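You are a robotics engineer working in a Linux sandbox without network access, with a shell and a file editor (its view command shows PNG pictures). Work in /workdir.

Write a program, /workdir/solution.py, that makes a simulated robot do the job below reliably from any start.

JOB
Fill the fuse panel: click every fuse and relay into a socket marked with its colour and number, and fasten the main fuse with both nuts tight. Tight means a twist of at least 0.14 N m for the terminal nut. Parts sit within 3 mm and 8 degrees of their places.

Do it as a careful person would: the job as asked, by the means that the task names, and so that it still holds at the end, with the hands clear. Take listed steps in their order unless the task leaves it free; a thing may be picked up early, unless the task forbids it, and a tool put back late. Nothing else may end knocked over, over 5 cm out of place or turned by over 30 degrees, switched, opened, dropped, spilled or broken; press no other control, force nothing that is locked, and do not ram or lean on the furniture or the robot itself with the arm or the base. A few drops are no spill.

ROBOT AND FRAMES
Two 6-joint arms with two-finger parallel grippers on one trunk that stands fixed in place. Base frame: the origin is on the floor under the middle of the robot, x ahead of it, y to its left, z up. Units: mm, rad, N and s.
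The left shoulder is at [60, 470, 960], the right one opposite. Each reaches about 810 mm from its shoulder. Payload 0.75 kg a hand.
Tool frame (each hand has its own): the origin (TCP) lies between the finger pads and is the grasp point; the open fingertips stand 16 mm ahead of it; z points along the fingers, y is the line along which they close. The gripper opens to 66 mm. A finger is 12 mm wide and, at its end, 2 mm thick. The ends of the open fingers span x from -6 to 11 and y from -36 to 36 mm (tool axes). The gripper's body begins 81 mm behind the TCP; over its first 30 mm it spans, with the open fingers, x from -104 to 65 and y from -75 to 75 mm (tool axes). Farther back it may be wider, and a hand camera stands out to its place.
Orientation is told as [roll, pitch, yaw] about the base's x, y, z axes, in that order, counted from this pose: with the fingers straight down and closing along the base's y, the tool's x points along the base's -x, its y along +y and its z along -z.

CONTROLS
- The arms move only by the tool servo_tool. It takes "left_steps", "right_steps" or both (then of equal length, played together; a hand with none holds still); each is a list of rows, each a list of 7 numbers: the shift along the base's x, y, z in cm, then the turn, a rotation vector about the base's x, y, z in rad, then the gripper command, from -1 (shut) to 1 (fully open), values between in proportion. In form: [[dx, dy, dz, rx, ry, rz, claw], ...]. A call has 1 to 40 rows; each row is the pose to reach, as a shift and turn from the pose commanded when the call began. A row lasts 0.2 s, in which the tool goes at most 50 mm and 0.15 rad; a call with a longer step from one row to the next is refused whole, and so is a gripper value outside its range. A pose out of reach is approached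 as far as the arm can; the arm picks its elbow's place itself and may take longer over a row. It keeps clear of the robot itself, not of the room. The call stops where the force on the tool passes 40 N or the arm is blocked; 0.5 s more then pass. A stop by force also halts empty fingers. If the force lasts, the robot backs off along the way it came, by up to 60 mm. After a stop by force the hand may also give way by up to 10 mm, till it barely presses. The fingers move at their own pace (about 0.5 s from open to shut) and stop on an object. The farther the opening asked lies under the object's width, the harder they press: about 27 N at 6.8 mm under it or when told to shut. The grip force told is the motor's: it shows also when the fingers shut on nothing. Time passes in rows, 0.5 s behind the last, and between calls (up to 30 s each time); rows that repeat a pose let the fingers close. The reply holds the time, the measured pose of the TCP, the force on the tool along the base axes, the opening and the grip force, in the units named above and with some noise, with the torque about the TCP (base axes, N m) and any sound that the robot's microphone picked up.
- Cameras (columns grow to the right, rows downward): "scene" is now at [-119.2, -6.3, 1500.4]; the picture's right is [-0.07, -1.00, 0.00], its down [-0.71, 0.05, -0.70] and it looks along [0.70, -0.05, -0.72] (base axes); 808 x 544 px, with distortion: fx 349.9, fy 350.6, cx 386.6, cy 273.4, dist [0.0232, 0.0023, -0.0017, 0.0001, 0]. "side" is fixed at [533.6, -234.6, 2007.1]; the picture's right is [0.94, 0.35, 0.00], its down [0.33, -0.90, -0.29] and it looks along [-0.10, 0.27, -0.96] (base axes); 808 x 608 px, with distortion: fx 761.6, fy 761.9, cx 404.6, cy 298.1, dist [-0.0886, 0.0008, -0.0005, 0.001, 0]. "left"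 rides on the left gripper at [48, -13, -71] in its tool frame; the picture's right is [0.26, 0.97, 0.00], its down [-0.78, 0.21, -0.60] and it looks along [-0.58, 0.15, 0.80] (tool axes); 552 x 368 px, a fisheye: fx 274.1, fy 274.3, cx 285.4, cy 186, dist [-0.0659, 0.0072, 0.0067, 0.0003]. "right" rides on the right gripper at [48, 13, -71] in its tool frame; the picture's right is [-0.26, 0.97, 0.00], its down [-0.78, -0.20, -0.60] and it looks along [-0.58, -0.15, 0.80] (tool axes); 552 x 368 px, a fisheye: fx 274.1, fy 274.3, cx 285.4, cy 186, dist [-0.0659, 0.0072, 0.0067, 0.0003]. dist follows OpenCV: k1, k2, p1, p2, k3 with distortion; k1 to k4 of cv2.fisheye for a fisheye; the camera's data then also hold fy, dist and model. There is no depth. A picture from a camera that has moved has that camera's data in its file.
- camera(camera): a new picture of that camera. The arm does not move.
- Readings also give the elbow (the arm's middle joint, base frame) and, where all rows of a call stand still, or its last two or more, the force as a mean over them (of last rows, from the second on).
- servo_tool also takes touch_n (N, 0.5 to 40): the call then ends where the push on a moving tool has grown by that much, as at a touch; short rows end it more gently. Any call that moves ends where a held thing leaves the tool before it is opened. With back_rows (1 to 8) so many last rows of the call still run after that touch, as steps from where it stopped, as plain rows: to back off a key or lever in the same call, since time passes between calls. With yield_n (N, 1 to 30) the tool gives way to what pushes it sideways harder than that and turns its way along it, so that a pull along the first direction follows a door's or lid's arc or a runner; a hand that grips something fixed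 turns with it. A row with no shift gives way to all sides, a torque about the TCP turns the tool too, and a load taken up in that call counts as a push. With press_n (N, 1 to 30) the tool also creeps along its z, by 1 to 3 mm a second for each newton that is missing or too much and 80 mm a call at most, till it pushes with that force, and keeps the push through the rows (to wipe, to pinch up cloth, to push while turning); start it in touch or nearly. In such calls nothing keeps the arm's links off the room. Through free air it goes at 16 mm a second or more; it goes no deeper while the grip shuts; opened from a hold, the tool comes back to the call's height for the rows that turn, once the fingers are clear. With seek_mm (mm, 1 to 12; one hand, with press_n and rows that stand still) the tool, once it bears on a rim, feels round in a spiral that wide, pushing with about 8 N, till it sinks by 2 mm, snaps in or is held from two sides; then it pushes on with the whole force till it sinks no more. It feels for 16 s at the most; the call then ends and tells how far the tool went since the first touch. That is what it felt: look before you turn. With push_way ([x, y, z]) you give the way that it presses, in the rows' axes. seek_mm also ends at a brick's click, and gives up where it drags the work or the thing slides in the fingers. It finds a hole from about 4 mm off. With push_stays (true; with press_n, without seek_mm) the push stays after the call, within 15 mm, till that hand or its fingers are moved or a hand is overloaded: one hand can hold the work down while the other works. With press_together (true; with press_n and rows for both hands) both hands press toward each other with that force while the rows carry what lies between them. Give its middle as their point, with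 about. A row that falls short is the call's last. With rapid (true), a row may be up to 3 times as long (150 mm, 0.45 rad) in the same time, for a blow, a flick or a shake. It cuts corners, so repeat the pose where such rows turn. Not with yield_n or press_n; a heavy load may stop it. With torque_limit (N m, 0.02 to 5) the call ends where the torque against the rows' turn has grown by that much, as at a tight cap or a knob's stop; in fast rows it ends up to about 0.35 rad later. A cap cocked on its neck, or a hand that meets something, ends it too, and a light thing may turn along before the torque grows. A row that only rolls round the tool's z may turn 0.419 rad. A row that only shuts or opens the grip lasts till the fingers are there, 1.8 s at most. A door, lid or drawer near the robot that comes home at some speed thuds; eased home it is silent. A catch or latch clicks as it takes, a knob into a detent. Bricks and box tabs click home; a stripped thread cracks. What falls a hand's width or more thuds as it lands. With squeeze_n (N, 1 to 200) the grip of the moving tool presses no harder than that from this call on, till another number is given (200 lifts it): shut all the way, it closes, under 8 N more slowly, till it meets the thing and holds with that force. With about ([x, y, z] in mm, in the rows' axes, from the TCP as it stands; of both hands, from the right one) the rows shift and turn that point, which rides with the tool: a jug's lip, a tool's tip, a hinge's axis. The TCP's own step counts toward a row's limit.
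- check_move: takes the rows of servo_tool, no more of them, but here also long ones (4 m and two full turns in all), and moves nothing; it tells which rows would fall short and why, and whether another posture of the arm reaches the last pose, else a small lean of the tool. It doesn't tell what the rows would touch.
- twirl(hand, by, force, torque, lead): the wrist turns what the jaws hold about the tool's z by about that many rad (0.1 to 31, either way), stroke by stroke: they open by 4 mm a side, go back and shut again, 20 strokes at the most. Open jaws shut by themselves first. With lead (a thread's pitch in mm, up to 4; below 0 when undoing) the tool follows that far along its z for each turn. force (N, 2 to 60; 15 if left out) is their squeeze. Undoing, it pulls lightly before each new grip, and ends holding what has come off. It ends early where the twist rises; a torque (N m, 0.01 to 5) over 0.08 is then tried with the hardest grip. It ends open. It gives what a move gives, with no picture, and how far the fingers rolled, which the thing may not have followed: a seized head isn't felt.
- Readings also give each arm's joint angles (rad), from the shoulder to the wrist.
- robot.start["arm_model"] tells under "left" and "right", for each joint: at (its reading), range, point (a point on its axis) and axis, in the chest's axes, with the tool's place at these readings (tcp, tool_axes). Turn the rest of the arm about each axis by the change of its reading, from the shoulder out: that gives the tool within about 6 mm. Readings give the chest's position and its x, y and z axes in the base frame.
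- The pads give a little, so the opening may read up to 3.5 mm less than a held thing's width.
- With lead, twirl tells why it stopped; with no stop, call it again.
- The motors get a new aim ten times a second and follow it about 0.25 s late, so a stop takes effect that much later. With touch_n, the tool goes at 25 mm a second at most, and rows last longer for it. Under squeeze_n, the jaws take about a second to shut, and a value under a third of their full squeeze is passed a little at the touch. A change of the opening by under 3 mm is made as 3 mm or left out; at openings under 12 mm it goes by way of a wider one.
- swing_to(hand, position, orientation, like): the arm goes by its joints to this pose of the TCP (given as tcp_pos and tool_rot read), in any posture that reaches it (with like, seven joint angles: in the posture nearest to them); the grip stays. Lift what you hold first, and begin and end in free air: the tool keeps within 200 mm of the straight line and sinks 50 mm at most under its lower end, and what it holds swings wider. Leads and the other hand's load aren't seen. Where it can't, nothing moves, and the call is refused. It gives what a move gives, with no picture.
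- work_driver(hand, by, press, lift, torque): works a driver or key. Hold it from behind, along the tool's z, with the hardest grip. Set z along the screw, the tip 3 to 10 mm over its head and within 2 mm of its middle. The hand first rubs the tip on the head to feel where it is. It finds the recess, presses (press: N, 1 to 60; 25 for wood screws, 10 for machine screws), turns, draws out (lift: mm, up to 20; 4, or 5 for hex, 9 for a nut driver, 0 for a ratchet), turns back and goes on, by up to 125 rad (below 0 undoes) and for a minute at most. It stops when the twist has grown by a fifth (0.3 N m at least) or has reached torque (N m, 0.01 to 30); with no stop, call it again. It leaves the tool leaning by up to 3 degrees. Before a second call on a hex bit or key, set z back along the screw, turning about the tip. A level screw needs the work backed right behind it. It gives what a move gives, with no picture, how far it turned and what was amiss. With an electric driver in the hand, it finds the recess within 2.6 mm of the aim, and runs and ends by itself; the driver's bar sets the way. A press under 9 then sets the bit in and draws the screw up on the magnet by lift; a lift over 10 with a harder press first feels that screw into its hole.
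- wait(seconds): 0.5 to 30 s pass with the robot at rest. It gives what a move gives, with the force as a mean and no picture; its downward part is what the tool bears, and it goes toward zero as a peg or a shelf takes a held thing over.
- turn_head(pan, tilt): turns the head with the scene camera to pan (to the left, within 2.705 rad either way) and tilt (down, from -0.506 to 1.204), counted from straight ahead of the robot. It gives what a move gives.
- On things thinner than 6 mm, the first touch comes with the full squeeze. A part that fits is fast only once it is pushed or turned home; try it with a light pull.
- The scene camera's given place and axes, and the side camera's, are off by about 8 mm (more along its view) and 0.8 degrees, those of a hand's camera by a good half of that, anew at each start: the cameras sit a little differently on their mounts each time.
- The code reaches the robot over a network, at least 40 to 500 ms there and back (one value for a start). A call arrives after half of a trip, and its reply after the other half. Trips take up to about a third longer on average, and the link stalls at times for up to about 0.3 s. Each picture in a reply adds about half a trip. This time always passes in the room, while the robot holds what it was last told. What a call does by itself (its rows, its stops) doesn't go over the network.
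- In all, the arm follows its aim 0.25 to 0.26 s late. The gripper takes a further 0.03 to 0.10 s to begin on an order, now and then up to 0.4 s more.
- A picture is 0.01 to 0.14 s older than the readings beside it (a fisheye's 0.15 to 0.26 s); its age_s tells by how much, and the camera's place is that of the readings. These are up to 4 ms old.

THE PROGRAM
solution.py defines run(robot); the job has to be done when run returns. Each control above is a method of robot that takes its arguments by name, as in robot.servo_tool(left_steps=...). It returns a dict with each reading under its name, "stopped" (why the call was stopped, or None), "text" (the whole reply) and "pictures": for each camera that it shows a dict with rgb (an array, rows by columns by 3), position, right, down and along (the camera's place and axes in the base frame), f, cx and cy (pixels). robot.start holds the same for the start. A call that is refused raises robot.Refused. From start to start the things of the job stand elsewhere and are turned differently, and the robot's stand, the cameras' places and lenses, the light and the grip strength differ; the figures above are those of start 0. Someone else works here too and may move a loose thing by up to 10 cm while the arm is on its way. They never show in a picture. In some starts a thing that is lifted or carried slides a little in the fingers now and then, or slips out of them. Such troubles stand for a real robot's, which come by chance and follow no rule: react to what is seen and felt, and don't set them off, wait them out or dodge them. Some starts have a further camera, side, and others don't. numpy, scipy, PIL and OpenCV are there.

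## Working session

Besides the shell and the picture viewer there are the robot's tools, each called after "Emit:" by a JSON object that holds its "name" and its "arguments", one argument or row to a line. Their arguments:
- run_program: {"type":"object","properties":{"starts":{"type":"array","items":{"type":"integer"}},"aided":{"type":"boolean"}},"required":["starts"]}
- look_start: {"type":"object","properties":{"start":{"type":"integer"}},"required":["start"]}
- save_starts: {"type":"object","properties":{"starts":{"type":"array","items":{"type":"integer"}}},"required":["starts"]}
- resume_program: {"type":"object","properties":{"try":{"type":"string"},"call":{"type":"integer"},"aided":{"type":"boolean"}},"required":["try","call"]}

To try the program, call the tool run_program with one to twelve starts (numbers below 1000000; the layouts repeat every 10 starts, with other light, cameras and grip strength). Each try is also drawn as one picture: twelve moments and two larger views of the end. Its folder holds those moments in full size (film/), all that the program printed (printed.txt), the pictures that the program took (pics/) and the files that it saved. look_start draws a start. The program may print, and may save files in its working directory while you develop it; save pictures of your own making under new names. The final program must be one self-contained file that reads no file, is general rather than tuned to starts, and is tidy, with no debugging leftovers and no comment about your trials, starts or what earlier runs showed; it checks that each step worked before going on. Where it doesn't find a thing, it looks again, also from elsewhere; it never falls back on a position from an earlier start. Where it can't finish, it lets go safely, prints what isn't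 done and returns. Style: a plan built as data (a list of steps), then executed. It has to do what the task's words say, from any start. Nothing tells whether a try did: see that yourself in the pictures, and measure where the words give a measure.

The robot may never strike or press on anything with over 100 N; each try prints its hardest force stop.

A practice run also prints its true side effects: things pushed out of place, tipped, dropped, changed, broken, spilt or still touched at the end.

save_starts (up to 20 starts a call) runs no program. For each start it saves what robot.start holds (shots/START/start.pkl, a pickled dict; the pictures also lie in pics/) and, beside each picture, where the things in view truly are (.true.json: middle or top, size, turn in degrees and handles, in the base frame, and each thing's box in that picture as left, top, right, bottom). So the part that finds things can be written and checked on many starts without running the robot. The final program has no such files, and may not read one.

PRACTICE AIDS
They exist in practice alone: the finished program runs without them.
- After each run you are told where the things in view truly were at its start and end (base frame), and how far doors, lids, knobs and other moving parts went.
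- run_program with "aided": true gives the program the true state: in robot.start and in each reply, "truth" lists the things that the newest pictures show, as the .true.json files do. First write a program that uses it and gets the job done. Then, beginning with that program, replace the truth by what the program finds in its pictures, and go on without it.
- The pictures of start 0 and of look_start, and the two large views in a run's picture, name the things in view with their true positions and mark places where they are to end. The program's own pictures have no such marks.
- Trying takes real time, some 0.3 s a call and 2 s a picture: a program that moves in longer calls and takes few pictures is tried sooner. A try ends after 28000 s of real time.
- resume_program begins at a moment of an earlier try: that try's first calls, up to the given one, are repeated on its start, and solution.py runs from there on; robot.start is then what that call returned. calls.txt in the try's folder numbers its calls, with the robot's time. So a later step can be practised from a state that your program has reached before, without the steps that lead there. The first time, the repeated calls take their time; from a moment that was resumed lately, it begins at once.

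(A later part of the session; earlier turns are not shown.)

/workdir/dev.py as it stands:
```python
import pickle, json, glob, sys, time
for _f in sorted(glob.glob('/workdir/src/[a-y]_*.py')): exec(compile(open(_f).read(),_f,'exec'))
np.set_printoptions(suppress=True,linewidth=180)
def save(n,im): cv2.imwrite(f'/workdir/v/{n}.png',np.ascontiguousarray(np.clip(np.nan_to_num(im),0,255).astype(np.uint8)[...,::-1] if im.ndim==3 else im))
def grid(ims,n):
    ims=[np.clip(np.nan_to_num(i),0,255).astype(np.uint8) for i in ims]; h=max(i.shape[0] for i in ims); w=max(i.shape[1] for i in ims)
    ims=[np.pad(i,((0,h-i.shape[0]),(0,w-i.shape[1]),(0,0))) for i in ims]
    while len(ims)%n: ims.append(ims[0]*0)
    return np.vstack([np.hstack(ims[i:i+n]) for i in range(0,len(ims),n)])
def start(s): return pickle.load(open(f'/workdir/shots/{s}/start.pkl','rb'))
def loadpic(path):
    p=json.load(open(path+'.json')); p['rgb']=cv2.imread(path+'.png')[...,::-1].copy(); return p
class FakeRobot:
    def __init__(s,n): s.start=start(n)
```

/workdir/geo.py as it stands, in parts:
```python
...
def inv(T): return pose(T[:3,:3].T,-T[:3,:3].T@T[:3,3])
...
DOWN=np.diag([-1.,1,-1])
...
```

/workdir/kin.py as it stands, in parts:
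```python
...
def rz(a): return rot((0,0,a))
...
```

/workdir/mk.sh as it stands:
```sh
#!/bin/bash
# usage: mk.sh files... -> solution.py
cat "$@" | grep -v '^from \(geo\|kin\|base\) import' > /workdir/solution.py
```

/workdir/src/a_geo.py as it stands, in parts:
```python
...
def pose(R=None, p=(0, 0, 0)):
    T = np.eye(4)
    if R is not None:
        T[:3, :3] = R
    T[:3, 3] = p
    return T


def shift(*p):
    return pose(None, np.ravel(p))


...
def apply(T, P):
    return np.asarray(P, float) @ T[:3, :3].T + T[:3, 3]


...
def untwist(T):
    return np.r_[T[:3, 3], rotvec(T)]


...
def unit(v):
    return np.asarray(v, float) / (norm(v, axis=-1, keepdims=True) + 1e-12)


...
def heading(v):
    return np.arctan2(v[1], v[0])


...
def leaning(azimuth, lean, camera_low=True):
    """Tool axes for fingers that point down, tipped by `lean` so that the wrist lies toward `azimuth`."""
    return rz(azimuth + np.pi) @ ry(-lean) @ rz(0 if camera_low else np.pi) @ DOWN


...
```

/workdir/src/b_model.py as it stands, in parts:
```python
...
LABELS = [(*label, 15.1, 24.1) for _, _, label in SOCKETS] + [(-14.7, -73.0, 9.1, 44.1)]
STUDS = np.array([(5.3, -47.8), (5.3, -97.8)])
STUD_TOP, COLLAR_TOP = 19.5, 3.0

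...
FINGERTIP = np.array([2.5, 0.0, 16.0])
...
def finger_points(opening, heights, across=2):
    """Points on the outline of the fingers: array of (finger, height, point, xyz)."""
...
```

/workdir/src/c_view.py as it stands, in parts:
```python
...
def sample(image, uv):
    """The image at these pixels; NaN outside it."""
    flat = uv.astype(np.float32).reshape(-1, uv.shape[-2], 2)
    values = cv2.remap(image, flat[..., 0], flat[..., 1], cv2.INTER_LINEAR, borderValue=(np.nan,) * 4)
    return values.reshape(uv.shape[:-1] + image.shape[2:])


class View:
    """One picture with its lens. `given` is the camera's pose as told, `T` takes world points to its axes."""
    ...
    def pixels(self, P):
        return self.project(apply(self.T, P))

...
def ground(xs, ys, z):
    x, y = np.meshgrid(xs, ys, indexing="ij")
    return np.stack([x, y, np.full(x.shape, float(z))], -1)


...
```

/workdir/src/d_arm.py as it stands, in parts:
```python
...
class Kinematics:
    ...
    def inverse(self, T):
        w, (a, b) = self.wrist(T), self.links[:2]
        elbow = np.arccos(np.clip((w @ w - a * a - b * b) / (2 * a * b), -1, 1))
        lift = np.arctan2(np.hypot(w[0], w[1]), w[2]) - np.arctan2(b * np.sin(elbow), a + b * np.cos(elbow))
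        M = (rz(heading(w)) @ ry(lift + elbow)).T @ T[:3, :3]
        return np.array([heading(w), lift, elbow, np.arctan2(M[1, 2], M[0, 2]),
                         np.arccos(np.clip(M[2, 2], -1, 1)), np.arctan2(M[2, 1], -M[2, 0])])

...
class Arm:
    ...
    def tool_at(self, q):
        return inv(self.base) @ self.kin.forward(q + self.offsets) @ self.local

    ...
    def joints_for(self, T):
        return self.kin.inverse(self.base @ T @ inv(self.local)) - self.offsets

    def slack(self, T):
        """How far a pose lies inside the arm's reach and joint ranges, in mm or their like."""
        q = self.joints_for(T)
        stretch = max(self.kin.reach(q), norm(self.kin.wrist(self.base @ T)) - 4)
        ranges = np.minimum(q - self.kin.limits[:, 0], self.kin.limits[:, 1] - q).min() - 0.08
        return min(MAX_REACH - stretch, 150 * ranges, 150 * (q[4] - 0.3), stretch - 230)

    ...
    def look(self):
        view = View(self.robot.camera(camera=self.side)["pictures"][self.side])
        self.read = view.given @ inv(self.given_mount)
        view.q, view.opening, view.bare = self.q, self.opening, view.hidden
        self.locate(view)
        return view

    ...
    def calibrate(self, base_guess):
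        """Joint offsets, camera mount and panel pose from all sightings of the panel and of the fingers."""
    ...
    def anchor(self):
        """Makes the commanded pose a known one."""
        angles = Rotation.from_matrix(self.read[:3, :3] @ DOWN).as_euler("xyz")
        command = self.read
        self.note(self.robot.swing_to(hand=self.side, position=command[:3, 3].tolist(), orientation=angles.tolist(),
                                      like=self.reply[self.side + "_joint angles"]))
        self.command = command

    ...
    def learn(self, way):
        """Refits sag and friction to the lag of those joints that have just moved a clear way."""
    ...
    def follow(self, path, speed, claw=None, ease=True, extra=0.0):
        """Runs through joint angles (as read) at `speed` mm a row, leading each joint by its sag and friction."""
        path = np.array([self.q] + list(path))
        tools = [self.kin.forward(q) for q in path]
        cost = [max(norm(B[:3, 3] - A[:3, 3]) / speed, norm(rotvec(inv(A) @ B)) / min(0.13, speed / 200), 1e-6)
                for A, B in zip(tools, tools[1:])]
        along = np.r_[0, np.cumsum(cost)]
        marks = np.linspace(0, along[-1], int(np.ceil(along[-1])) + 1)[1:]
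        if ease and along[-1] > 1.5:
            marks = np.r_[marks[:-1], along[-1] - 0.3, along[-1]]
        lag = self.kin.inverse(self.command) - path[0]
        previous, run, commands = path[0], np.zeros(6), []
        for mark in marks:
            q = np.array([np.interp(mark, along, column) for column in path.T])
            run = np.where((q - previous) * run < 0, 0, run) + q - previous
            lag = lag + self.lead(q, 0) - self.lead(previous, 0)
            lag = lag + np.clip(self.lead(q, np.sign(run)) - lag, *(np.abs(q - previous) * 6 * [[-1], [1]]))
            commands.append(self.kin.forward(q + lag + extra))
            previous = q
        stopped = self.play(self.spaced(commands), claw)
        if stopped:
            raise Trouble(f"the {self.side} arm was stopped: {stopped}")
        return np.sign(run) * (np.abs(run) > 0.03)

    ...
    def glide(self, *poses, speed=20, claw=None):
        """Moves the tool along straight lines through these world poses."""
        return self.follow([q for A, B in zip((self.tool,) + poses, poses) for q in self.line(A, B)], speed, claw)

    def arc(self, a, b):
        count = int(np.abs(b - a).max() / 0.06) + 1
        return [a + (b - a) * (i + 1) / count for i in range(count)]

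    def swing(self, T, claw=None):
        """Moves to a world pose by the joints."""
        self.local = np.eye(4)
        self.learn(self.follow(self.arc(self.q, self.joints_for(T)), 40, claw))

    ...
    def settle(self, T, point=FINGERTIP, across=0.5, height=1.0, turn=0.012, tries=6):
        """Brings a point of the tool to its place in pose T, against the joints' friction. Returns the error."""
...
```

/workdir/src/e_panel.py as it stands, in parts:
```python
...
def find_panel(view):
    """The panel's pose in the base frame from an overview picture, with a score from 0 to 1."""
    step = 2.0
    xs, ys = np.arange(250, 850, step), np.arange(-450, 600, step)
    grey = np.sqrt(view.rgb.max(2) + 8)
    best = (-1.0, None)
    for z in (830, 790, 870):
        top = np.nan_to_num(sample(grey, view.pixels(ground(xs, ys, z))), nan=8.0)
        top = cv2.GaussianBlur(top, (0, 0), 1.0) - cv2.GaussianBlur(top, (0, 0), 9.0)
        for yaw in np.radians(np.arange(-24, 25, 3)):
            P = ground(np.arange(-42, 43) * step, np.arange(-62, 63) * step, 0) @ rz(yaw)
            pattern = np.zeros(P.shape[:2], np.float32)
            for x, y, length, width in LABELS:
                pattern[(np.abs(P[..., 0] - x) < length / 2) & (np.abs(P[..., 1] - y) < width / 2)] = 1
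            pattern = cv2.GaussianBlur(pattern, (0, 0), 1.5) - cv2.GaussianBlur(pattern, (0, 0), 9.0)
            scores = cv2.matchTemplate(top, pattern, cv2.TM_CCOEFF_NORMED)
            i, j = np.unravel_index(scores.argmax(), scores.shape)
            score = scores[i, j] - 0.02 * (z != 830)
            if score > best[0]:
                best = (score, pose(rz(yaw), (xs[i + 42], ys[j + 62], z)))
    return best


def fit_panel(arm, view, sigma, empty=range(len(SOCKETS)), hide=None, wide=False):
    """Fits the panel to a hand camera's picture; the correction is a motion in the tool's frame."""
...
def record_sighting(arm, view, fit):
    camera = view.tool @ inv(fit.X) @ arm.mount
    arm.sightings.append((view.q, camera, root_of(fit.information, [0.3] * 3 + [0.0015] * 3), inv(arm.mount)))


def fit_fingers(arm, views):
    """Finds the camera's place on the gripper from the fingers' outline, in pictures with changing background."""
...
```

View /workdir/start0/pics/000_side.png

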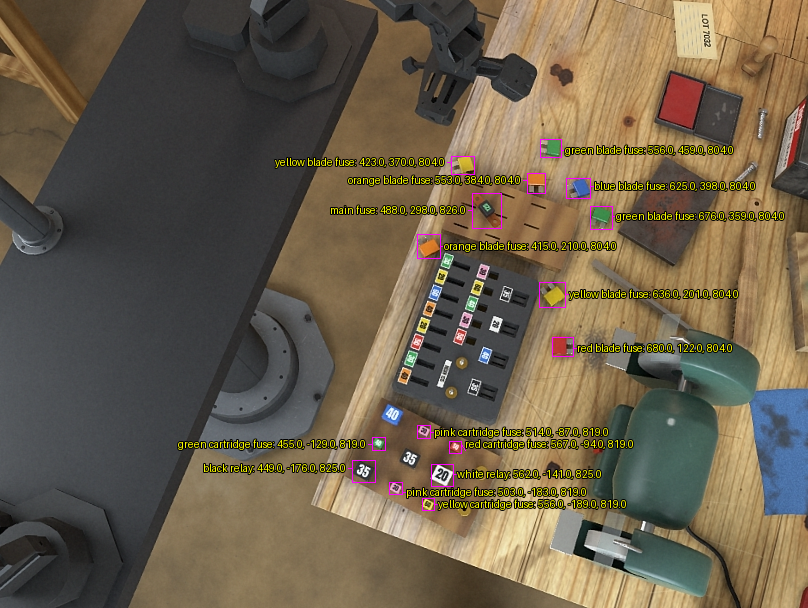

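View /workdir/start0/pics/000_scene.png

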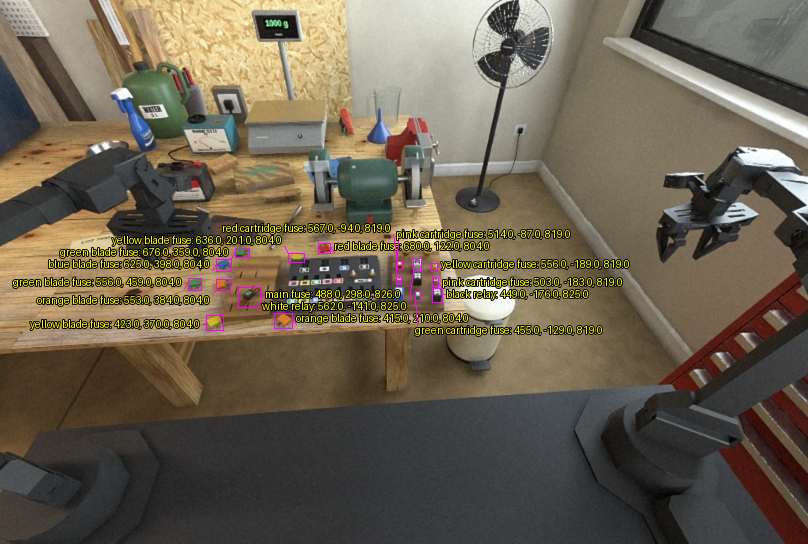

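```bash
cd /workdir && cat e3.py && ls runs runs/005_start0 runs/003_start0 runs/003_start0/pics | head -100; cat shots/0/pics/*side.true.json | head -c 2500; ls v | head -100
```

```text
HULL=np.array([[x,y,z] for x,z,w in[(-4,16,36),(9,16,36),(32,-55,60),(-27,-55,60),(66,-70,28),(-108,-92,25),(25,-81,78),(-25,-81,78)] for y in(-w,w)])
def run(robot):
    log=[]; st=robot.start
    K={h:Kin(st['arm_model'][h]) for h in('left','right')}
    cmd={h:tcp(st,h) for h in K}; last={h:st for h in K}
    def row(h,T,g): return list((T[:3,3]-cmd[h][:3,3])/10)+list(rv(T[:3,:3]@cmd[h][:3,:3].T))+[g]
    def play(h,Ts,g=1,tag='',**k):
        r=robot.servo_tool(**{h+'_steps':[row(h,T,g) for T in Ts]},**k); cmd[h]=Ts[-1]; last[h]=r
        log.append(dict(tag=tag,h=h,Ts=Ts,r=r)); return r
    def path(h,T):
        a=K[h].ik(cmd[h]); b=K[h].ik(T)
        for n in range(1,60):
            Ts=[cmd[h]]+[K[h].fk(a+(b-a)*i/n)[0] for i in range(1,n+1)]
            if all(np.linalg.norm(A[:3,3]-B[:3,3])<40 and np.linalg.norm(rv(inv(A)@B))<.14 for A,B in zip(Ts,Ts[1:])): return Ts[1:]
    def go(h,T,g=1,hold=1,tag=''):
        Ts=path(h,T)+[T]*hold
        for i in range(0,len(Ts),40): r=play(h,Ts[i:i+40],g,tag)
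        if r['stopped']: print(r['stopped'])
        return r
    def pic(c,tag=''):
        r=robot.camera(camera=c); log.append(dict(tag=tag,pic=r['pictures'][c],c=c,r=last.get(c))); return r
    c=np.mean([t['centre'] for t in st['truth'] if 'cartridge' in t['name']] or [[520,-136,0]],0)+[-15,228,0]
    rng=np.random.default_rng(1)
    go('right',pose(DOWN,(380,-500,1020))); go('left',pose(DOWN,(400,500,1020))); pic('scene','scene')
    for h,sg in(('left',1),('right',-1)):
        T=pose(DOWN,(470,520,920)) if h=='left' else pose(ry(-.5)@DOWN,(600,-150,940))
        for g in(1,-.5): go(h,T,g,hold=4); pic(h,'fing')
        if h=='left':
            for i in range(5): r=robot.wait(seconds=.5); log.append(dict(tag='wait',h=h,r=r))
            for i in range(6): play(h,[T],-.5,'zero')
        n=0
        while n<22:
            p=np.array([c[0]+rng.uniform(-90,70),c[1]+rng.uniform(-160,160),rng.uniform(875,960)])
            az=rng.uniform(-2,2)-sg*.7; R=rz(az)@ry(-rng.uniform(0,.9))@rz(rng.choice([0,0,0,1.57,-1.57])+rng.normal()*.2)@DOWN; T=pose(R,p)
            q=K[h].ik(T)
            if K[h].reach(T)>570 or abs(q[3])>2 or q[4]<.4 or q[4]>2 or abs(q[5])>2.6: continue
            cam=app(T,(48,0,-71)); d=np.array([c[0],c[1],828])-cam
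            if d@(R@[-.58,0,.8])/np.linalg.norm(d)<.8: continue
            if min(app(U,HULL)[:,2].min() for U in path(h,T))<868: continue
            go(h,T,1,tag='mv'); pic(h,'cal'); n+=1
            if n%4==0:
                for s in(1,-1):
                    play(h,[K[h].fk(q+s*np.array([.04,-.03,.05,.05,.05,.05]))[0]]*2+[T]*2,1,'mv'); pic(h,'cal')
        go(h,pose(cmd[h][:3,:3],cmd[h][:3,3]+[-40,sg*40,60])); go(h,pose(DOWN,(380,sg*500,1020)))
    for l in log:
        if l['r']: l['r'].pop('truth',None); l['r'].pop('pictures',None)
    pickle.dump(log,open('log.pkl','wb'))
runs:
002_start0
003_start0
004_start0
004_start14
005_start0
005_start14
005_start3
005_start8

runs/003_start0:
calls.txt
film
film.png
log.pkl
pics
printed.txt
solution.py

runs/003_start0/pics:
000_left.json
000_left.png
000_right.json
000_right.png
000_scene.json
000_scene.png
000_side.json
000_side.png
007_left.json
007_left.png
010_left.json
010_left.png
012_left.json
012_left.png
014_left.json
014_left.png
052_left.json
052_left.png
054_left.json
054_left.png
057_left.json
057_left.png
059_left.json
059_left.png
062_left.json
062_left.png
066_right.json
066_right.png
068_right.json
068_right.png
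069_side.json
069_side.png
070_scene.json
070_scene.png

runs/005_start0:
calls.txt
film
film.png
log.pkl
pics
printed.txt
solution.py
{"time_s": 0.0, "things": [{"name": "main fuse", "centre": [488.0, 298.0, 826.0], "size": [68.0, 17.0, 14.0], "yaw": 145.0, "tilt": 0, "foot_top_z": [819.0, 833.0], "box": [472, 193, 501, 228]}, {"name": "green blade fuse", "centre": [676.0, 359.0, 804.0], "size": [9.0, 29.0, 34.0], "yaw": 88.0, "tilt": 90, "foot_top_z": [800.0, 809.0], "box": [590, 206, 612, 229]}, {"name": "yellow blade fuse", "centre": [423.0, 370.0, 804.0], "size": [9.0, 29.0, 34.0], "yaw": -26.0, "tilt": 90, "foot_top_z": [800.0, 809.0], "box": [451, 156, 474, 174]}, {"name": "blue blade fuse", "centre": [625.0, 398.0, 804.0], "size": [9.0, 29.0, 34.0], "yaw": 40.0, "tilt": 90, "foot_top_z": [800.0, 809.0], "box": [566, 178, 590, 198]}, {"name": "orange blade fuse", "centre": [415.0, 210.0, 804.0], "size": [9.0, 29.0, 34.0], "yaw": -42.0, "tilt": 90, "foot_top_z": [800.0, 809.0], "box": [417, 234, 440, 258]}, {"name": "yellow blade fuse", "centre": [636.0, 201.0, 804.0], "size": [9.0, 29.0, 34.0], "yaw": -175.0, "tilt": 90, "foot_top_z": [800.0, 809.0], "box": [539, 282, 565, 307]}, {"name": "red blade fuse", "centre": [680.0, 122.0, 804.0], "size": [9.0, 29.0, 34.0], "yaw": -163.0, "tilt": 90, "foot_top_z": [800.0, 809.0], "box": [552, 337, 573, 356]}, {"name": "green blade fuse", "centre": [556.0, 459.0, 804.0], "size": [9.0, 29.0, 34.0], "yaw": 11.0, "tilt": 90, "foot_top_z": [800.0, 809.0], "box": [540, 139, 561, 157]}, {"name": "orange blade fuse", "centre": [553.0, 384.0, 804.0], "size": [9.0, 29.0, 34.0], "yaw": 107.0, "tilt": 90, "foot_top_z": [800.0, 809.0], "box": [527, 173, 545, 193]}, {"name": "pink cartridge fuse", "centre": [514.0, -87.0, 819.0], "size":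 [12.0, 15.0, 28.0], "yaw": -97.0, "tilt": 0, "foot_top_z": [805.0, 833.0], "box": [417, 425, 430, 438]}, {"name": "yellow cartridge fuse", "centre": [556.0, -189.0, 819.0], "size": [12.0, 15.0, 28.0], "yaw": -97.0, "tilt": 0, "foot_top_z": [805.0, 833.0], "box": [422, 498, 434, 510]}, {"name": "green cartridge fuse", "centre": [455.0, -129.0, 819.0], "size": [12.0, 15.0, 28.0], "yaw": -97.0, "tilt": 0, "foot_top_z": [805.0, 833.0], "box": [372, 437, 385, 450]}, {"name": "pink cartridge fuse", "centre": [503.0, -183.0, 819.0], "size": [12.0, 15.0, 28.0], "yaw": -97.0, "tilt": 0, "foot_top_z": [805.0, 833.0], "box": [389, 482, 402, 494]}, {"name": "red cartridge fuse", "centre": [567.0, -94.0, 819.0], "size": [12.0, 15.0, 28.0], "yaw": -97.0, "tilt": 0, "foot_top_z": [805.0, 833.0], "box": [449, 441, 461, 453]}, {"name": "a.png
b.png
sc0.png
sc1.png
sc2.png
```

```bash
cd /workdir && python - <<'E'
import re
s=open('src/b_model.py').read()
s=s.replace("STUDS = np.array([(5.3, -47.8), (5.3, -97.8)])","STUDS = np.array([(5.1, -48.1), (5.1, -98.1)])").replace("STUD_TOP, COLLAR_TOP = 19.5, 3.0","STUD_TOP, COLLAR_TOP = 20.0, 4.0")
open('src/b_model.py','w').write(s)
s=open('src/e_panel.py').read()
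s=s.replace("0.02 * (z != 830)","0.08 * (z != 830)")
open('src/e_panel.py','w').write(s)
s=open('src/d_arm.py').read()
s=s.replace("*(np.abs(q - previous) * 6 * [[-1], [1]]))","-6 * np.abs(q - previous), 6 * np.abs(q - previous))")
open('src/d_arm.py','w').write(s)
E
cat > src/f_room.py <<'E'
# ----------------------------------------------------------------------------------------------
# Room for the gripper.
# ----------------------------------------------------------------------------------------------

def box_points(low, high, step):
    """Points along the edges of a box."""
    axes = [np.linspace(a, b, max(2, int(np.ceil((b - a) / step)) + 1)) for a, b in zip(low, high)]
    P = np.stack(np.meshgrid(*axes, indexing="ij"), -1).reshape(-1, 3)
    return P[((P == low) | (P == high)).sum(1) >= 2]


HAND_BODY = np.concatenate([box_points(np.array(low), np.array(high), 26) for low, high in (
    ((42, -26, -92), (66, 0, -66)), ((-110, -24, -140), (-55, 24, -90)), ((-25, -78, -115), (25, 78, -81)),
    ((-40, -40, -200), (40, 40, -115)))])
FINGER_HEIGHTS = np.array([16.0, 12, 8, 3, -3, -10, -18, -27, -37, -47, -60, -72])


def hand_points(arm, opening):
    return np.r_[finger_points(opening, FINGER_HEIGHTS, 3).reshape(-1, 3), HAND_BODY * (1, arm.sign, 1)]


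E
cat > x_head.py <<'E'
import pickle, time as _time
class Rec:
    """dev: counts and logs calls"""
    def __init__(s,robot,n=0): s.robot=robot; s.start=robot.start; s.n=n; s.log=[]; s.tag=''
    def __getattr__(s,name):
        f=getattr(s.robot,name)
        def call(**k):
            r=f(**k); s.n+=1
            s.log.append(dict(n=s.n,name=name,args=k,tag=s.tag,r={a:b for a,b in r.items() if a!='pictures'}))
            return r
        return call
def dump(name,obj): pickle.dump(obj,open(name,'wb'))
def slim(v):
    return dict(rgb=v.rgb.astype(np.uint8),**{k:x for k,x in v.__dict__.items() if k not in('rgb','hidden','bare')})
def armstate(a): return {k:v for k,v in a.__dict__.items() if k not in('robot','kin','reply')}
E
cat > e5.py <<'E'
def lowest(arm,T): return apply(T,hand_points(arm,66))[:,2].min()
def viewpose(arm,rng,target,dist,floor,lean=(0,.85),aim=.25):
    sh=apply(inv(arm.base),arm.kin.shoulder)
    for _ in range(4000):
        R=leaning(heading(sh-target)+rng.uniform(-1.2,1.2),rng.uniform(*lean),rng.random()<.6)@rz(rng.normal()*.3)
        ray=R@unit(arm.mount[:3,2]*(1,0,1)+(-0.0,0,.1)+rng.normal(size=3)*aim)
        if ray[2]>-.6: continue
        T=pose(R,target-ray*rng.uniform(*dist)-R@arm.mount[:3,3])
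        if arm.slack(T)>12 and lowest(arm,T)>floor and abs(arm.joints_for(T)[3])<2: return T
def go(arm,T,floor,claw=None):
    for up in (0,30,60,100):
        A,B=shift(0,0,up)@arm.tool,shift(0,0,up)@T
        qa,qb=arm.joints_for(A),arm.joints_for(B)
        path=arm.arc(qa,qb)
        if min(lowest(arm,arm.tool_at(q)) for q in path)>min(floor,lowest(arm,T),lowest(arm,arm.tool))-3: break
    if up: path=arm.arc(arm.q,qa)+path+arm.arc(qb,arm.joints_for(T))
    arm.learn(arm.follow(path,40,claw))
def run(robot):
    robot=Rec(robot); st=robot.start; out={}; V=[]
    arms={h:Arm(robot,h) for h in('left','right')}
    for h,a in arms.items():
        l0=a.read; a.anchor(); print(h,'anchor',untwist(inv(l0)@a.read).round(3),((a.kin.inverse(a.command)-a.q)*1e3).round())
        a.park=pose(DOWN,(380,a.sign*500,1020)); a.swing(a.park); print(untwist(inv(a.park)@a.read).round(3))
    sc,Tp=find_panel(View(robot.camera(camera='scene')['pictures']['scene'])); print(sc,untwist(Tp).round(2))
    rng=np.random.default_rng(0)
    try:
      for h,a in arms.items():
        a.base=Tp; vs=[]
        Ts=[viewpose(a,rng,np.array([rng.uniform(-30,30),rng.uniform(-50,50)+a.sign*20,0]),(120,190),55 if i<4 else 35,aim=.15) for i in range(12)]
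        for i,T in enumerate(Ts):
            go(a,T,55,1 if i%2==0 else -.5); v=a.look(); v.tag='cal'; v.h=h; vs.append(v); e=untwist(inv(T)@a.tool)
            n=len(a.sightings)
            f=fit_panel(a,v,[14]*3+[.04]*3 if n==0 else [5]*3+[.025]*3 if n<4 else [2]*3+[.01]*3,wide=n<5)
            if f.support>.5: record_sighting(a,v,f)
            if i in(5,11): fit_fingers(a,vs)
            rms=a.calibrate(Tp)
            out.setdefault('cal',[]).append((h,e,f.good,f.seen,untwist(f.X),rms))
        print(h,rms,untwist(a.base).round(2),(a.offsets*1e3).round(),len(a.sightings)); V+=vs
        if h=='left': targets=[apply(inv(Tp),t['centre']) for t in st['truth'] if t['name']=='main fuse']*3+[apply(inv(Tp),t['centre']) for t in st['truth'] if 'blade' in t['name']]+[np.array([0,200,-11.])]*2
        else: targets=[np.array([x,y,-5.]) for x,y in[(-50,-180),(-50,-250),(0,-210),(50,-180),(50,-250),(85,-180),(85,-240),(85,-210),(85,-210),(5,-70),(5,-70)]]
        for t in targets:
            T=viewpose(a,rng,t,(85,130),28,aim=.12)
            if T is None: T=viewpose(a,rng,t,(100,200),28,aim=.2)
            if T is None: continue
            go(a,T,45,1); v=a.look(); v.tag='close'; v.h=h; V.append(v)
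        for i in range(5):
            T=viewpose(a,rng,np.array([rng.uniform(-30,30),rng.uniform(-50,50)+a.sign*20,0]),(110,150),45,aim=.15)
            go(a,shift(0,0,25)@T,45,-.5); robot.tag='glide'; a.glide(T,speed=8); e0=apply(T,FINGERTIP)-apply(a.tool,FINGERTIP); n=robot.n; robot.tag='settle'
            e=a.settle(T,across=.3,height=.7,tries=8); robot.tag=''; out.setdefault('settle',[]).append((h,e0,e,robot.n-n))
            v=a.look(); v.tag='test'; v.h=h; V.append(v)
        go(a,inv(a.base)@a.park,60,1)
    finally:
        dump('log.pkl',dict(out=out,V=[slim(v) for v in V],log=robot.log,arms={h:armstate(a) for h,a in arms.items()},Tp=Tp))
E
./mk.sh src/*.py x_head.py e5.py; python -c "import solution"
```

```text
(no output)
```

Emit:
{"name": "run_program", "arguments": {
  "starts": [0,1,3,6],
  "aided": true
}}

```text
start 0: the program crashed; ended at 390 s after 162 calls; force stops 0; side effects: none; picture: runs/006_start0/film.png
truly, at the start (base frame, mm): main fuse middle [488.0, 298.0, 826.0], turned 145.0 degrees; green blade fuse middle [676.0, 359.0, 804.0], turned 88.0 degrees; yellow blade fuse middle [423.0, 370.0, 804.0], turned -26.0 degrees; blue blade fuse middle [625.0, 398.0, 804.0], turned 40.0 degrees; orange blade fuse middle [415.0, 210.0, 804.0], turned -42.0 degrees; yellow blade fuse middle [636.0, 201.0, 804.0], turned -175.0 degrees; red blade fuse middle [680.0, 122.0, 804.0], turned -163.0 degrees; green blade fuse middle [556.0, 459.0, 804.0], turned 11.0 degrees; orange blade fuse middle [553.0, 384.0, 804.0], turned 107.0 degrees; pink cartridge fuse middle [514.0, -87.0, 819.0], turned -97.0 degrees; yellow cartridge fuse middle [556.0, -189.0, 819.0], turned -97.0 degrees; green cartridge fuse middle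 [455.0, -129.0, 819.0], turned -97.0 degrees; pink cartridge fuse middle [503.0, -183.0, 819.0], turned -97.0 degrees; red cartridge fuse middle [567.0, -94.0, 819.0], turned -97.0 degrees; black relay middle [449.0, -176.0, 825.0], turned -97.0 degrees; white relay middle [562.0, -141.0, 825.0], turned -97.0 degrees
truly, at the end (base frame, mm): main fuse middle [488.0, 298.0, 826.0], turned 145.0 degrees; green blade fuse middle [676.0, 359.0, 804.0], turned 88.0 degrees; yellow blade fuse middle [423.0, 370.0, 804.0], turned -26.0 degrees; blue blade fuse middle [625.0, 398.0, 804.0], turned 40.0 degrees; orange blade fuse middle [415.0, 210.0, 804.0], turned -42.0 degrees; yellow blade fuse middle [636.0, 201.0, 804.0], turned -175.0 degrees; red blade fuse middle [680.0, 122.0, 804.0], turned -163.0 degrees; green blade fuse middle [556.0, 459.0, 804.0], turned 11.0 degrees; orange blade fuse middle [553.0, 384.0, 804.0], turned 107.0 degrees; pink cartridge fuse middle [514.0, -87.0, 819.0], turned -97.0 degrees; yellow cartridge fuse middle [556.0, -189.0, 819.0], turned -97.0 degrees; green cartridge fuse middle [455.0, -129.0, 819.0], turned -97.0 degrees; pink cartridge fuse middle [503.0, -183.0, 819.0], turned -97.0 degrees; red cartridge fuse middle [567.0, -94.0, 819.0], turned -97.0 degrees; black relay middle [449.0, -176.0, 825.0], turned -97.0 degrees; white relay middle [562.0, -141.0, 825.0], turned -97.0 degrees
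left anchor [-1.300e-01 -5.140e-01  1.593e+00  2.000e-03  4.000e-03  1.000e-03] [-1. -3. -2.  3.  2. -2.]
[-3.0e-01 -3.0e-01 -2.7e+00 -3.0e-03 -9.0e-03 -2.0e-03]
right anchor [-2.460e-01 -2.600e-02  1.894e+00 -2.000e-03  4.000e-03 -1.000e-03] [-0. -5. -1.  0.  1.  1.]
[-1.2e+00 -1.3e+00 -2.5e+00  3.0e-03 -1.2e-02 -2.0e-03]
0.78293204 [526.  84. 830.   0.   0.   0.]
left 1.5789245447348417 [5.3248e+02 8.8440e+01 8.3053e+02 0.0000e+00 0.0000e+00 1.0000e-02] [-4. -3.  2. 51. -3. 14.] 12
right 2.0420567353047385 [ 5.3464e+02  7.8000e+01  8.3284e+02  0.0000e+00  0.0000e+00 -1.0000e-02] [  6.  -6.  -0. -35. -14. -11.] 12
Traceback (most recent call last):
  File "solution.py", line 789, in run
    go(a,shift(0,0,25)@T,45,-.5); robot.tag='glide'; a.glide(T,speed=8); e0=apply(T,FINGERTIP)-apply(a.tool,FINGERTIP); n=robot.n; robot.tag='settle'
         ~~~~~~~~~~~~~^~
ValueError: matmul: Input operand 1 does not have enough dimensions (has 0, gufunc core with signature (n?,k),(k,m?)->(n?,m?) requires 1)

start 1: the program crashed; ended at 253 s after 116 calls; force stops 0; side effects: none; picture: runs/006_start1/film.png
truly, at the start (base frame, mm): main fuse middle [600.0, 379.0, 821.0], turned 1.0 degrees; green blade fuse middle [363.0, 236.0, 804.0], turned 35.0 degrees; yellow blade fuse middle [522.0, 490.0, 804.0], turned 170.0 degrees; blue blade fuse middle [536.0, 434.0, 804.0], turned 33.0 degrees; orange blade fuse middle [353.0, 279.0, 804.0], turned 100.0 degrees; yellow blade fuse middle [465.0, 481.0, 804.0], turned -7.0 degrees; red blade fuse middle [625.0, 430.0, 804.0], turned -64.0 degrees; green blade fuse middle [391.0, 519.0, 804.0], turned 133.0 degrees; orange blade fuse middle [619.0, 220.0, 804.0], turned -150.0 degrees; pink cartridge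 fuse middle [496.0, -53.0, 819.0], turned -80.0 degrees; yellow cartridge fuse middle [566.0, -138.0, 819.0], turned -80.0 degrees; green cartridge fuse middle [451.0, -109.0, 819.0], turned -80.0 degrees; pink cartridge fuse middle [512.0, -147.0, 819.0], turned -80.0 degrees; red cartridge fuse middle [550.0, -44.0, 819.0], turned -80.0 degrees; black relay middle [459.0, -156.0, 825.0], turned -80.0 degrees; white relay middle [558.0, -91.0, 825.0], turned -80.0 degrees
truly, at the end (base frame, mm): main fuse middle [600.0, 379.0, 821.0], turned 1.0 degrees; green blade fuse middle [363.0, 236.0, 804.0], turned 35.0 degrees; yellow blade fuse middle [522.0, 490.0, 804.0], turned 170.0 degrees; blue blade fuse middle [536.0, 434.0, 804.0], turned 33.0 degrees; orange blade fuse middle [353.0, 279.0, 804.0], turned 100.0 degrees; yellow blade fuse middle [465.0, 481.0, 804.0], turned -7.0 degrees; red blade fuse middle [625.0, 430.0, 804.0], turned -64.0 degrees; green blade fuse middle [391.0, 519.0, 804.0], turned 133.0 degrees; orange blade fuse middle [619.0, 220.0, 804.0], turned -150.0 degrees; pink cartridge fuse middle [496.0, -53.0, 819.0], turned -80.0 degrees; yellow cartridge fuse middle [566.0, -138.0, 819.0], turned -80.0 degrees; green cartridge fuse middle [451.0, -109.0, 819.0], turned -80.0 degrees; pink cartridge fuse middle [512.0, -147.0, 819.0], turned -80.0 degrees; red cartridge fuse middle [550.0, -44.0, 819.0], turned -80.0 degrees; black relay middle [459.0, -156.0, 825.0], turned -80.0 degrees; white relay middle [558.0, -91.0, 825.0], turned -80.0 degrees
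left anchor [-5.220e-01 -7.240e-01  1.986e+00 -4.000e-03  1.000e-03  0.000e+00] [ 1. -4. -2. -2.  2.  1.]
[-2.8e+00 -2.6e+00 -2.2e+00  2.0e-03 -7.0e-03  0.0e+00]
right anchor [ 8.770e-01 -4.970e-01  9.226e+00  2.000e-02  1.600e-02  2.000e-03] [  0. -14.  -6.  -2.  -5.  -2.]
[-1.5    1.5    0.     0.006 -0.007 -0.005]
0.7320977 [488. 126. 830.   0.   0.   0.]
left 1.1189798296932 [ 4.6806e+02  1.2263e+02  8.2982e+02  0.0000e+00  0.0000e+00 -1.0000e-02] [  7.   4. -10. -61.  55.   3.] 12
Traceback (most recent call last):
  File "solution.py", line 772, in run
    go(a,T,55,1 if i%2==0 else -.5); v=a.look(); v.tag='cal'; v.h=h; vs.append(v); e=untwist(inv(T)@a.tool)
    ~~^^^^^^^^^^^^^^^^^^^^^^^^^^^^^
  File "solution.py", line 753, in go
    A,B=shift(0,0,up)@arm.tool,shift(0,0,up)@T
                               ~~~~~~~~~~~~~^~
ValueError: matmul: Input operand 1 does not have enough dimensions (has 0, gufunc core with signature (n?,k),(k,m?)->(n?,m?) requires 1)

start 3: the program crashed; ended at 175 s after 90 calls; force stops 0; side effects: none; picture: runs/006_start3/film.png
truly, at the start (base frame, mm): main fuse middle [545.0, 200.0, 826.0], turned -15.0 degrees; green blade fuse middle [544.0, 320.0, 804.0], turned 163.0 degrees; yellow blade fuse middle [456.0, 181.0, 804.0], turned -27.0 degrees; blue blade fuse middle [500.0, 318.0, 804.0], turned -25.0 degrees; orange blade fuse middle [458.0, 110.0, 804.0], turned 118.0 degrees; yellow blade fuse middle [702.0, 108.0, 804.0], turned -55.0 degrees; red blade fuse middle [553.0, 411.0, 804.0], turned -49.0 degrees; green blade fuse middle [646.0, 382.0, 804.0], turned -88.0 degrees; orange blade fuse middle [589.0, 331.0, 804.0], turned -46.0 degrees; pink cartridge fuse middle [553.0, -159.0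, 819.0], turned -93.0 degrees; yellow cartridge fuse middle [602.0, -257.0, 819.0], turned -93.0 degrees; green cartridge fuse middle [497.0, -204.0, 819.0], turned -93.0 degrees; pink cartridge fuse middle [548.0, -255.0, 819.0], turned -93.0 degrees; red cartridge fuse middle [607.0, -161.0, 819.0], turned -93.0 degrees; black relay middle [494.0, -252.0, 825.0], turned -93.0 degrees; white relay middle [604.0, -209.0, 825.0], turned -93.0 degrees
truly, at the end (base frame, mm): main fuse middle [545.0, 200.0, 826.0], turned -15.0 degrees; green blade fuse middle [544.0, 320.0, 804.0], turned 163.0 degrees; yellow blade fuse middle [456.0, 181.0, 804.0], turned -27.0 degrees; blue blade fuse middle [500.0, 318.0, 804.0], turned -25.0 degrees; orange blade fuse middle [458.0, 110.0, 804.0], turned 118.0 degrees; yellow blade fuse middle [702.0, 108.0, 804.0], turned -55.0 degrees; red blade fuse middle [553.0, 411.0, 804.0], turned -49.0 degrees; green blade fuse middle [646.0, 382.0, 804.0], turned -88.0 degrees; orange blade fuse middle [589.0, 331.0, 804.0], turned -46.0 degrees; pink cartridge fuse middle [553.0, -159.0, 819.0], turned -93.0 degrees; yellow cartridge fuse middle [602.0, -257.0, 819.0], turned -93.0 degrees; green cartridge fuse middle [497.0, -204.0, 819.0], turned -93.0 degrees; pink cartridge fuse middle [548.0, -255.0, 819.0], turned -93.0 degrees; red cartridge fuse middle [607.0, -161.0, 819.0], turned -93.0 degrees; black relay middle [494.0, -252.0, 825.0], turned -93.0 degrees; white relay middle [604.0, -209.0, 825.0], turned -93.0 degrees
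left anchor [-3.610e-01 -1.590e-01  3.793e+00 -8.000e-03  6.000e-03 -2.000e-03] [-0. -8. -1. -0. -1.  2.]
[-1.3e+00  1.7e+00 -2.8e+00 -5.0e-03 -1.0e-02  2.0e-03]
right anchor [-1.730e-01 -1.530e-01  3.796e+00 -5.000e-03  7.000e-03 -2.000e-03] [-0. -8. -1.  0. -0.  2.]
[-0.6   -0.6   -2.5    0.    -0.009  0.   ]
0.73701036 [582.  28. 830.   0.   0.   0.]
left 1.5353912331416584 [ 5.7253e+02  2.7280e+01  8.2877e+02  0.0000e+00  0.0000e+00 -1.0000e-02] [  4.   9. -11. -21.  39.  -3.] 12
Traceback (most recent call last):
  File "solution.py", line 789, in run
    go(a,shift(0,0,25)@T,45,-.5); robot.tag='glide'; a.glide(T,speed=8); e0=apply(T,FINGERTIP)-apply(a.tool,FINGERTIP); n=robot.n; robot.tag='settle'
         ~~~~~~~~~~~~~^~
ValueError: matmul: Input operand 1 does not have enough dimensions (has 0, gufunc core with signature (n?,k),(k,m?)->(n?,m?) requires 1)

start 6: the program crashed; ended at 224 s after 114 calls; force stops 0; side effects: none; picture: runs/006_start6/film.png
truly, at the start (base frame, mm): main fuse middle [618.0, 217.0, 807.0], turned 75.0 degrees; green blade fuse middle [499.0, 421.0, 804.0], turned 162.0 degrees; yellow blade fuse middle [357.0, 292.0, 804.0], turned 136.0 degrees; blue blade fuse middle [578.0, 464.0, 804.0], turned -89.0 degrees; orange blade fuse middle [524.0, 475.0, 804.0], turned -14.0 degrees; yellow blade fuse middle [438.0, 420.0, 804.0], turned 57.0 degrees; red blade fuse middle [379.0, 488.0, 804.0], turned -95.0 degrees; green blade fuse middle [563.0, 420.0, 804.0], turned 165.0 degrees; orange blade fuse middle [359.0, 192.0, 804.0], turned -66.0 degrees; pink cartridge fuse middle [508.0, -53.0, 819.0], turned -82.0 degrees; yellow cartridge fuse middle [575.0, -140.0, 819.0], turned -82.0 degrees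; green cartridge fuse middle [461.0, -108.0, 819.0], turned -82.0 degrees; pink cartridge fuse middle [521.0, -148.0, 819.0], turned -82.0 degrees; red cartridge fuse middle [561.0, -45.0, 819.0], turned -82.0 degrees; black relay middle [468.0, -155.0, 825.0], turned -82.0 degrees; white relay middle [568.0, -93.0, 825.0], turned -82.0 degrees
truly, at the end (base frame, mm): main fuse middle [618.0, 217.0, 807.0], turned 75.0 degrees; green blade fuse middle [499.0, 421.0, 804.0], turned 162.0 degrees; yellow blade fuse middle [357.0, 292.0, 804.0], turned 136.0 degrees; blue blade fuse middle [578.0, 464.0, 804.0], turned -89.0 degrees; orange blade fuse middle [524.0, 475.0, 804.0], turned -14.0 degrees; yellow blade fuse middle [438.0, 420.0, 804.0], turned 57.0 degrees; red blade fuse middle [379.0, 488.0, 804.0], turned -95.0 degrees; green blade fuse middle [563.0, 420.0, 804.0], turned 165.0 degrees; orange blade fuse middle [359.0, 192.0, 804.0], turned -66.0 degrees; pink cartridge fuse middle [508.0, -53.0, 819.0], turned -82.0 degrees; yellow cartridge fuse middle [575.0, -140.0, 819.0], turned -82.0 degrees; green cartridge fuse middle [461.0, -108.0, 819.0], turned -82.0 degrees; pink cartridge fuse middle [521.0, -148.0, 819.0], turned -82.0 degrees; red cartridge fuse middle [561.0, -45.0, 819.0], turned -82.0 degrees; black relay middle [468.0, -155.0, 825.0], turned -82.0 degrees; white relay middle [568.0, -93.0, 825.0], turned -82.0 degrees
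left anchor [-0.226 -0.529  2.09  -0.003  0.004  0.   ] [-0. -4. -3.  1.  2.  0.]
[-1.9    0.5   -1.8   -0.005 -0.009  0.002]
right anchor [-5.540e-01  8.000e-02  2.188e+00 -2.000e-03  4.000e-03 -1.000e-03] [-1. -5. -2.  0.  2.  0.]
[-2.1e+00  8.0e-01 -2.0e+00 -2.0e-03 -7.0e-03 -2.0e-03]
0.74366003 [484. 144. 830.   0.   0.   0.]
left 1.4009149698336472 [483.29 132.37 830.21   0.     0.     0.  ] [  4.  -3.  -1.  -6. -11. -34.] 12
Traceback (most recent call last):
  File "solution.py", line 772, in run
    go(a,T,55,1 if i%2==0 else -.5); v=a.look(); v.tag='cal'; v.h=h; vs.append(v); e=untwist(inv(T)@a.tool)
    ~~^^^^^^^^^^^^^^^^^^^^^^^^^^^^^
  File "solution.py", line 753, in go
    A,B=shift(0,0,up)@arm.tool,shift(0,0,up)@T
                               ~~~~~~~~~~~~~^~
ValueError: matmul: Input operand 1 does not have enough dimensions (has 0, gufunc core with signature (n?,k),(k,m?)->(n?,m?) requires 1)
```

```bash
cd /workdir && cat >> dev.py <<'E'
def fat(d):
    v=View.__new__(View); v.__dict__.update(d); v.rgb=v.rgb.astype(np.float32)
    r,c=np.indices(v.rgb.shape[:2]); v.bare=np.hypot(c-v.c[0],r-v.c[1])>.99*v.f[0] if v.fisheye else np.zeros(r.shape,bool); v.hidden=v.bare.copy(); return v
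def loadarm(s,h,state):
    a=Arm(FakeRobot(s if s<20 else s%10),h); a.__dict__.update(state); return a
def load(run,s):
    D=pickle.load(open(f'/workdir/runs/{run:03d}_start{s}/log.pkl','rb'))
    D['V']=[fat(v) for v in D['V']]; D['arms']={h:loadarm(s,h,a) for h,a in D['arms'].items()}
    return D
def ortho(v,c,half,res,z=None,yaw=0):
    t=np.arange(-half,half,res); P=ground(-t,-t,0)@rz(yaw).T+np.array([c[0],c[1],c[2] if z is None else z]); return sample(v.rgb,v.pixels(P))
def draw(v,P,im=None,k=1,col=(255,0,255),r=1):
    if im is None: im=cv2.resize(v.rgb,None,fx=k,fy=k,interpolation=cv2.INTER_CUBIC)
    for u in (v.pixels(np.reshape(P,(-1,3)))+.5)*k-.5: cv2.circle(im,tuple(int(round(x)) for x in u),r,col,-1)
    return im
E
cat > t2.py <<'E'
from dev import *
for s in (0,1,3,6):
    D=load(6,s)
    print(s)
    for h,e,g,n,X,rms in D['out']['cal']: print(' ',h[0],(e*[1,1,1,1e3,1e3,1e3]).round(0),g,n,(X*[1,1,1,1e3,1e3,1e3]).round(1),round(rms,2)) if s==0 else None
    for h,e0,e,n in D['out'].get('settle',[]): print('  S',e0.round(1),(e*[1,1,1,1e3,1e3,1e3]).round(1),n)
    a=D['arms']['left']; print(a.bias.round(4),a.sag.round(4),a.band.round(4))
D=load(6,0)
save('a',grid([v.rgb[::-1,::-1] for v in D['V'] if v.tag=='close' and v.h=='right'],3))
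E
python t2.py
```

```text
0
  l [ 3.  1.  9. -4. 15.  6.] 498 553 [  2.    1.8   1.8  34.6  24.5 -48.2] 0.02
  l [-2. -1.  1.  3. -3.  2.] 450 473 [-0.9  1.4 -0.3 -0.1  1.7  1.1] 0.08
  l [ -3.   1.   4.   4. -11.   8.] 459 485 [ 0.3  1.6 -0.3 -3.6  4.2 -1.3] 0.21
  l [-3.  3.  1. -4. -7. -1.] 401 417 [ 0.4  0.1 -0.2 -1.9 -0.3 -3.2] 0.38
  l [ 2.  3.  1. -4.  3. -2.] 430 448 [ 0.1 -0.4 -0.3  3.   3.9  1.7] 0.48
  l [-1. -0.  1.  6. -1. -6.] 371 392 [-0.   0.1  0.1  2.5  1.9  0.6] 1.71
  l [-2.  2. -1.  3. -2.  3.] 485 511 [-0.5  0.   0.2 -2.6 -1.2 -1.7] 1.73
  l [ 1. -0.  1. -2.  1. -3.] 450 480 [-0.9 -0.   0.1  1.6  1.3 -0.3] 1.85
  l [-1.  3.  1. -4. -4. -4.] 388 398 [-0.2 -0.2  0.1 -1.9  1.8 -2.8] 1.79
  l [-1.  2.  1. -5.  1.  2.] 182 193 [ 0.3  0.5 -0.1  0.9  1.5 -0.5] 1.72
  l [-0.  1.  1. -3. -7. -3.] 327 348 [-0.2  0.2  0.   0.2 -2.2 -0.1] 1.67
  l [ 1. -1. -1.  2. -1.  4.] 381 412 [ 0.1  0.1  0.3 -0.3 -2.4 -0.8] 1.58
  r [-4. -4.  7. -1. -5. -8.] 388 448 [  1.1   8.5   4.8  -3.7 -26.2  39.3] 0.02
  r [ 2. -5. -0.  4.  9.  4.] 383 417 [ 0.2 -2.4 -1.1  8.8  3.2 -1.4] 0.11
  r [ 1. -4. -0.  2.  8. -2.] 498 543 [-1.3 -0.3  0.5 -0.4  1.8  0.1] 0.74
  r [ 3. -2.  1. -3.  5. -5.] 421 455 [ 0.3  0.4  0.2  0.5 -1.9  0.9] 0.68
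  r [-4. -1.  0.  3. -5.  4.] 261 327 [ 1.  -0.7  0.5  7.6 -6.1  2.3] 0.74
  r [ 2. -5. -2.  3.  4.  7.] 407 464 [-1.4  0.2  0.6 -0.5  0.9 -0.4] 1.79
  r [-1. -2.  2. -5. -6.  6.] 537 570 [-0.9 -0.4 -0.2  0.8 -1.9  0.2] 1.79
  r [ 2.  1.  0. -5. -8. -2.] 319 336 [-0.7 -0.8 -1.1 -2.4 -3.1 -1.5] 1.79
  r [-4. -0. -1.  5. -3.  3.] 340 408 [-2.  -1.3 -0.7  0.7  0.6  1.3] 2.03
  r [-1.  2.  0. -1.  6. -4.] 275 325 [-0.8 -0.5 -0.3  2.   0.4  0.7] 2.09
  r [ 1. -3. -0. -0. -2. -1.] 541 574 [-0.1 -0.3  0.4 -0.1 -1.1  0.1] 2.03
  r [-4. -3.  6.  3. -7.  7.] 455 489 [ 1.1 -0.  -0.1  0.5 -1.2 -0.1] 2.04
  S [-1.4  0.1 -1.3] [-0.7 -0.8  3.1 -3.2  0.   8.8] 8
  S [-0.   1.6 -1.5] [-0.9  1.1 -0.2  4.9  7.2  1.6] 8
  S [-0.5 -0.2 -2.1] [-1.   1.6 -2.4 12.7  3.   1.7] 8
  S [-1.1  0.6 -0.2] [ 0.3 -0.2  0.3 -1.1 -0.2  1.5] 8
  S [-0.7  0.2 -1.1] [-0.2 -0.1 -0.1  2.1  4.7 -1.6] 6
[-0.0002  0.0022  0.0006  0.0007 -0.0011 -0.0018] [0.002  0.0028 0.003  0.014  0.003  0.0033] [0.0043 0.0134 0.0083 0.0037 0.0021 0.0074]
1
  S [ 0.3 -0.7 -1.2] [ 0.1 -0.4 -1.2  1.5 -1.4  1.9] 8
  S [ 0.2 -0.  -1.3] [-0.8  1.4 -1.5  6.5 -0.6 -2.9] 8
  S [-0.6 -1.  -0.9] [ 0.7 -1.6 -0.8 -3.6 -3.1 -0.4] 8
  S [0.6 0.3 0.7] [-2.1  0.1 -0.9  4.7  1.9 -5.1] 8
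  S [-0.1 -1.3  0.7] [-2.1  2.9 -1.2  9.4 11.8 -0.1] 8
[ 0.0006 -0.003   0.0039 -0.0019  0.0015  0.0007] [ 0.002   0.0021  0.0041  0.0153  0.0044 -0.0054] [0.0055 0.0123 0.0082 0.0013 0.0023 0.0052]
3
  S [-0.1  1.1 -0.2] [-1.9  1.4 -2.9 10.   8.9  0.3] 8
  S [0.9 0.5 0.7] [-0.1 -0.9  2.6 -2.1  0.7 -0.8] 8
  S [ 0.6  1.6 -0.4] [-3.1  1.7 -0.7 14.1  9.7 -4. ] 8
[-0.0004  0.0001  0.0022  0.      0.002  -0.0009] [0.002  0.0025 0.0036 0.023  0.0073 0.0137] [0.0044 0.0143 0.0081 0.0027 0.0037 0.0075]
6
  S [ 0.4 -0.1  0.4] [ 0.2  0.1  1.8  5.4 -3.2  2.2] 8
  S [ 0.3  0.1 -0.1] [ 0.1  0.1  0.2 -2.8  0.2  4.2] 6
  S [-0.   0.8 -0.7] [-0.6 -0.4 -0.  -7.7  6.1  4.4] 8
  S [-1.4 -0.1 -1.5] [ 1.3 -1.4 -0.8 -4.9 -6.5 -2.5] 8
  S [-0.6 -0.1 -0.4] [ -0.4  -3.    1.8 -10.1   0.6  -4.4] 8
[ 0.0005  0.001  -0.0014 -0.0016 -0.0007  0.0008] [ 0.002   0.0028  0.002   0.0116  0.0083 -0.0105] [0.0054 0.0117 0.007  0.0033 0.0017 0.0057]
```

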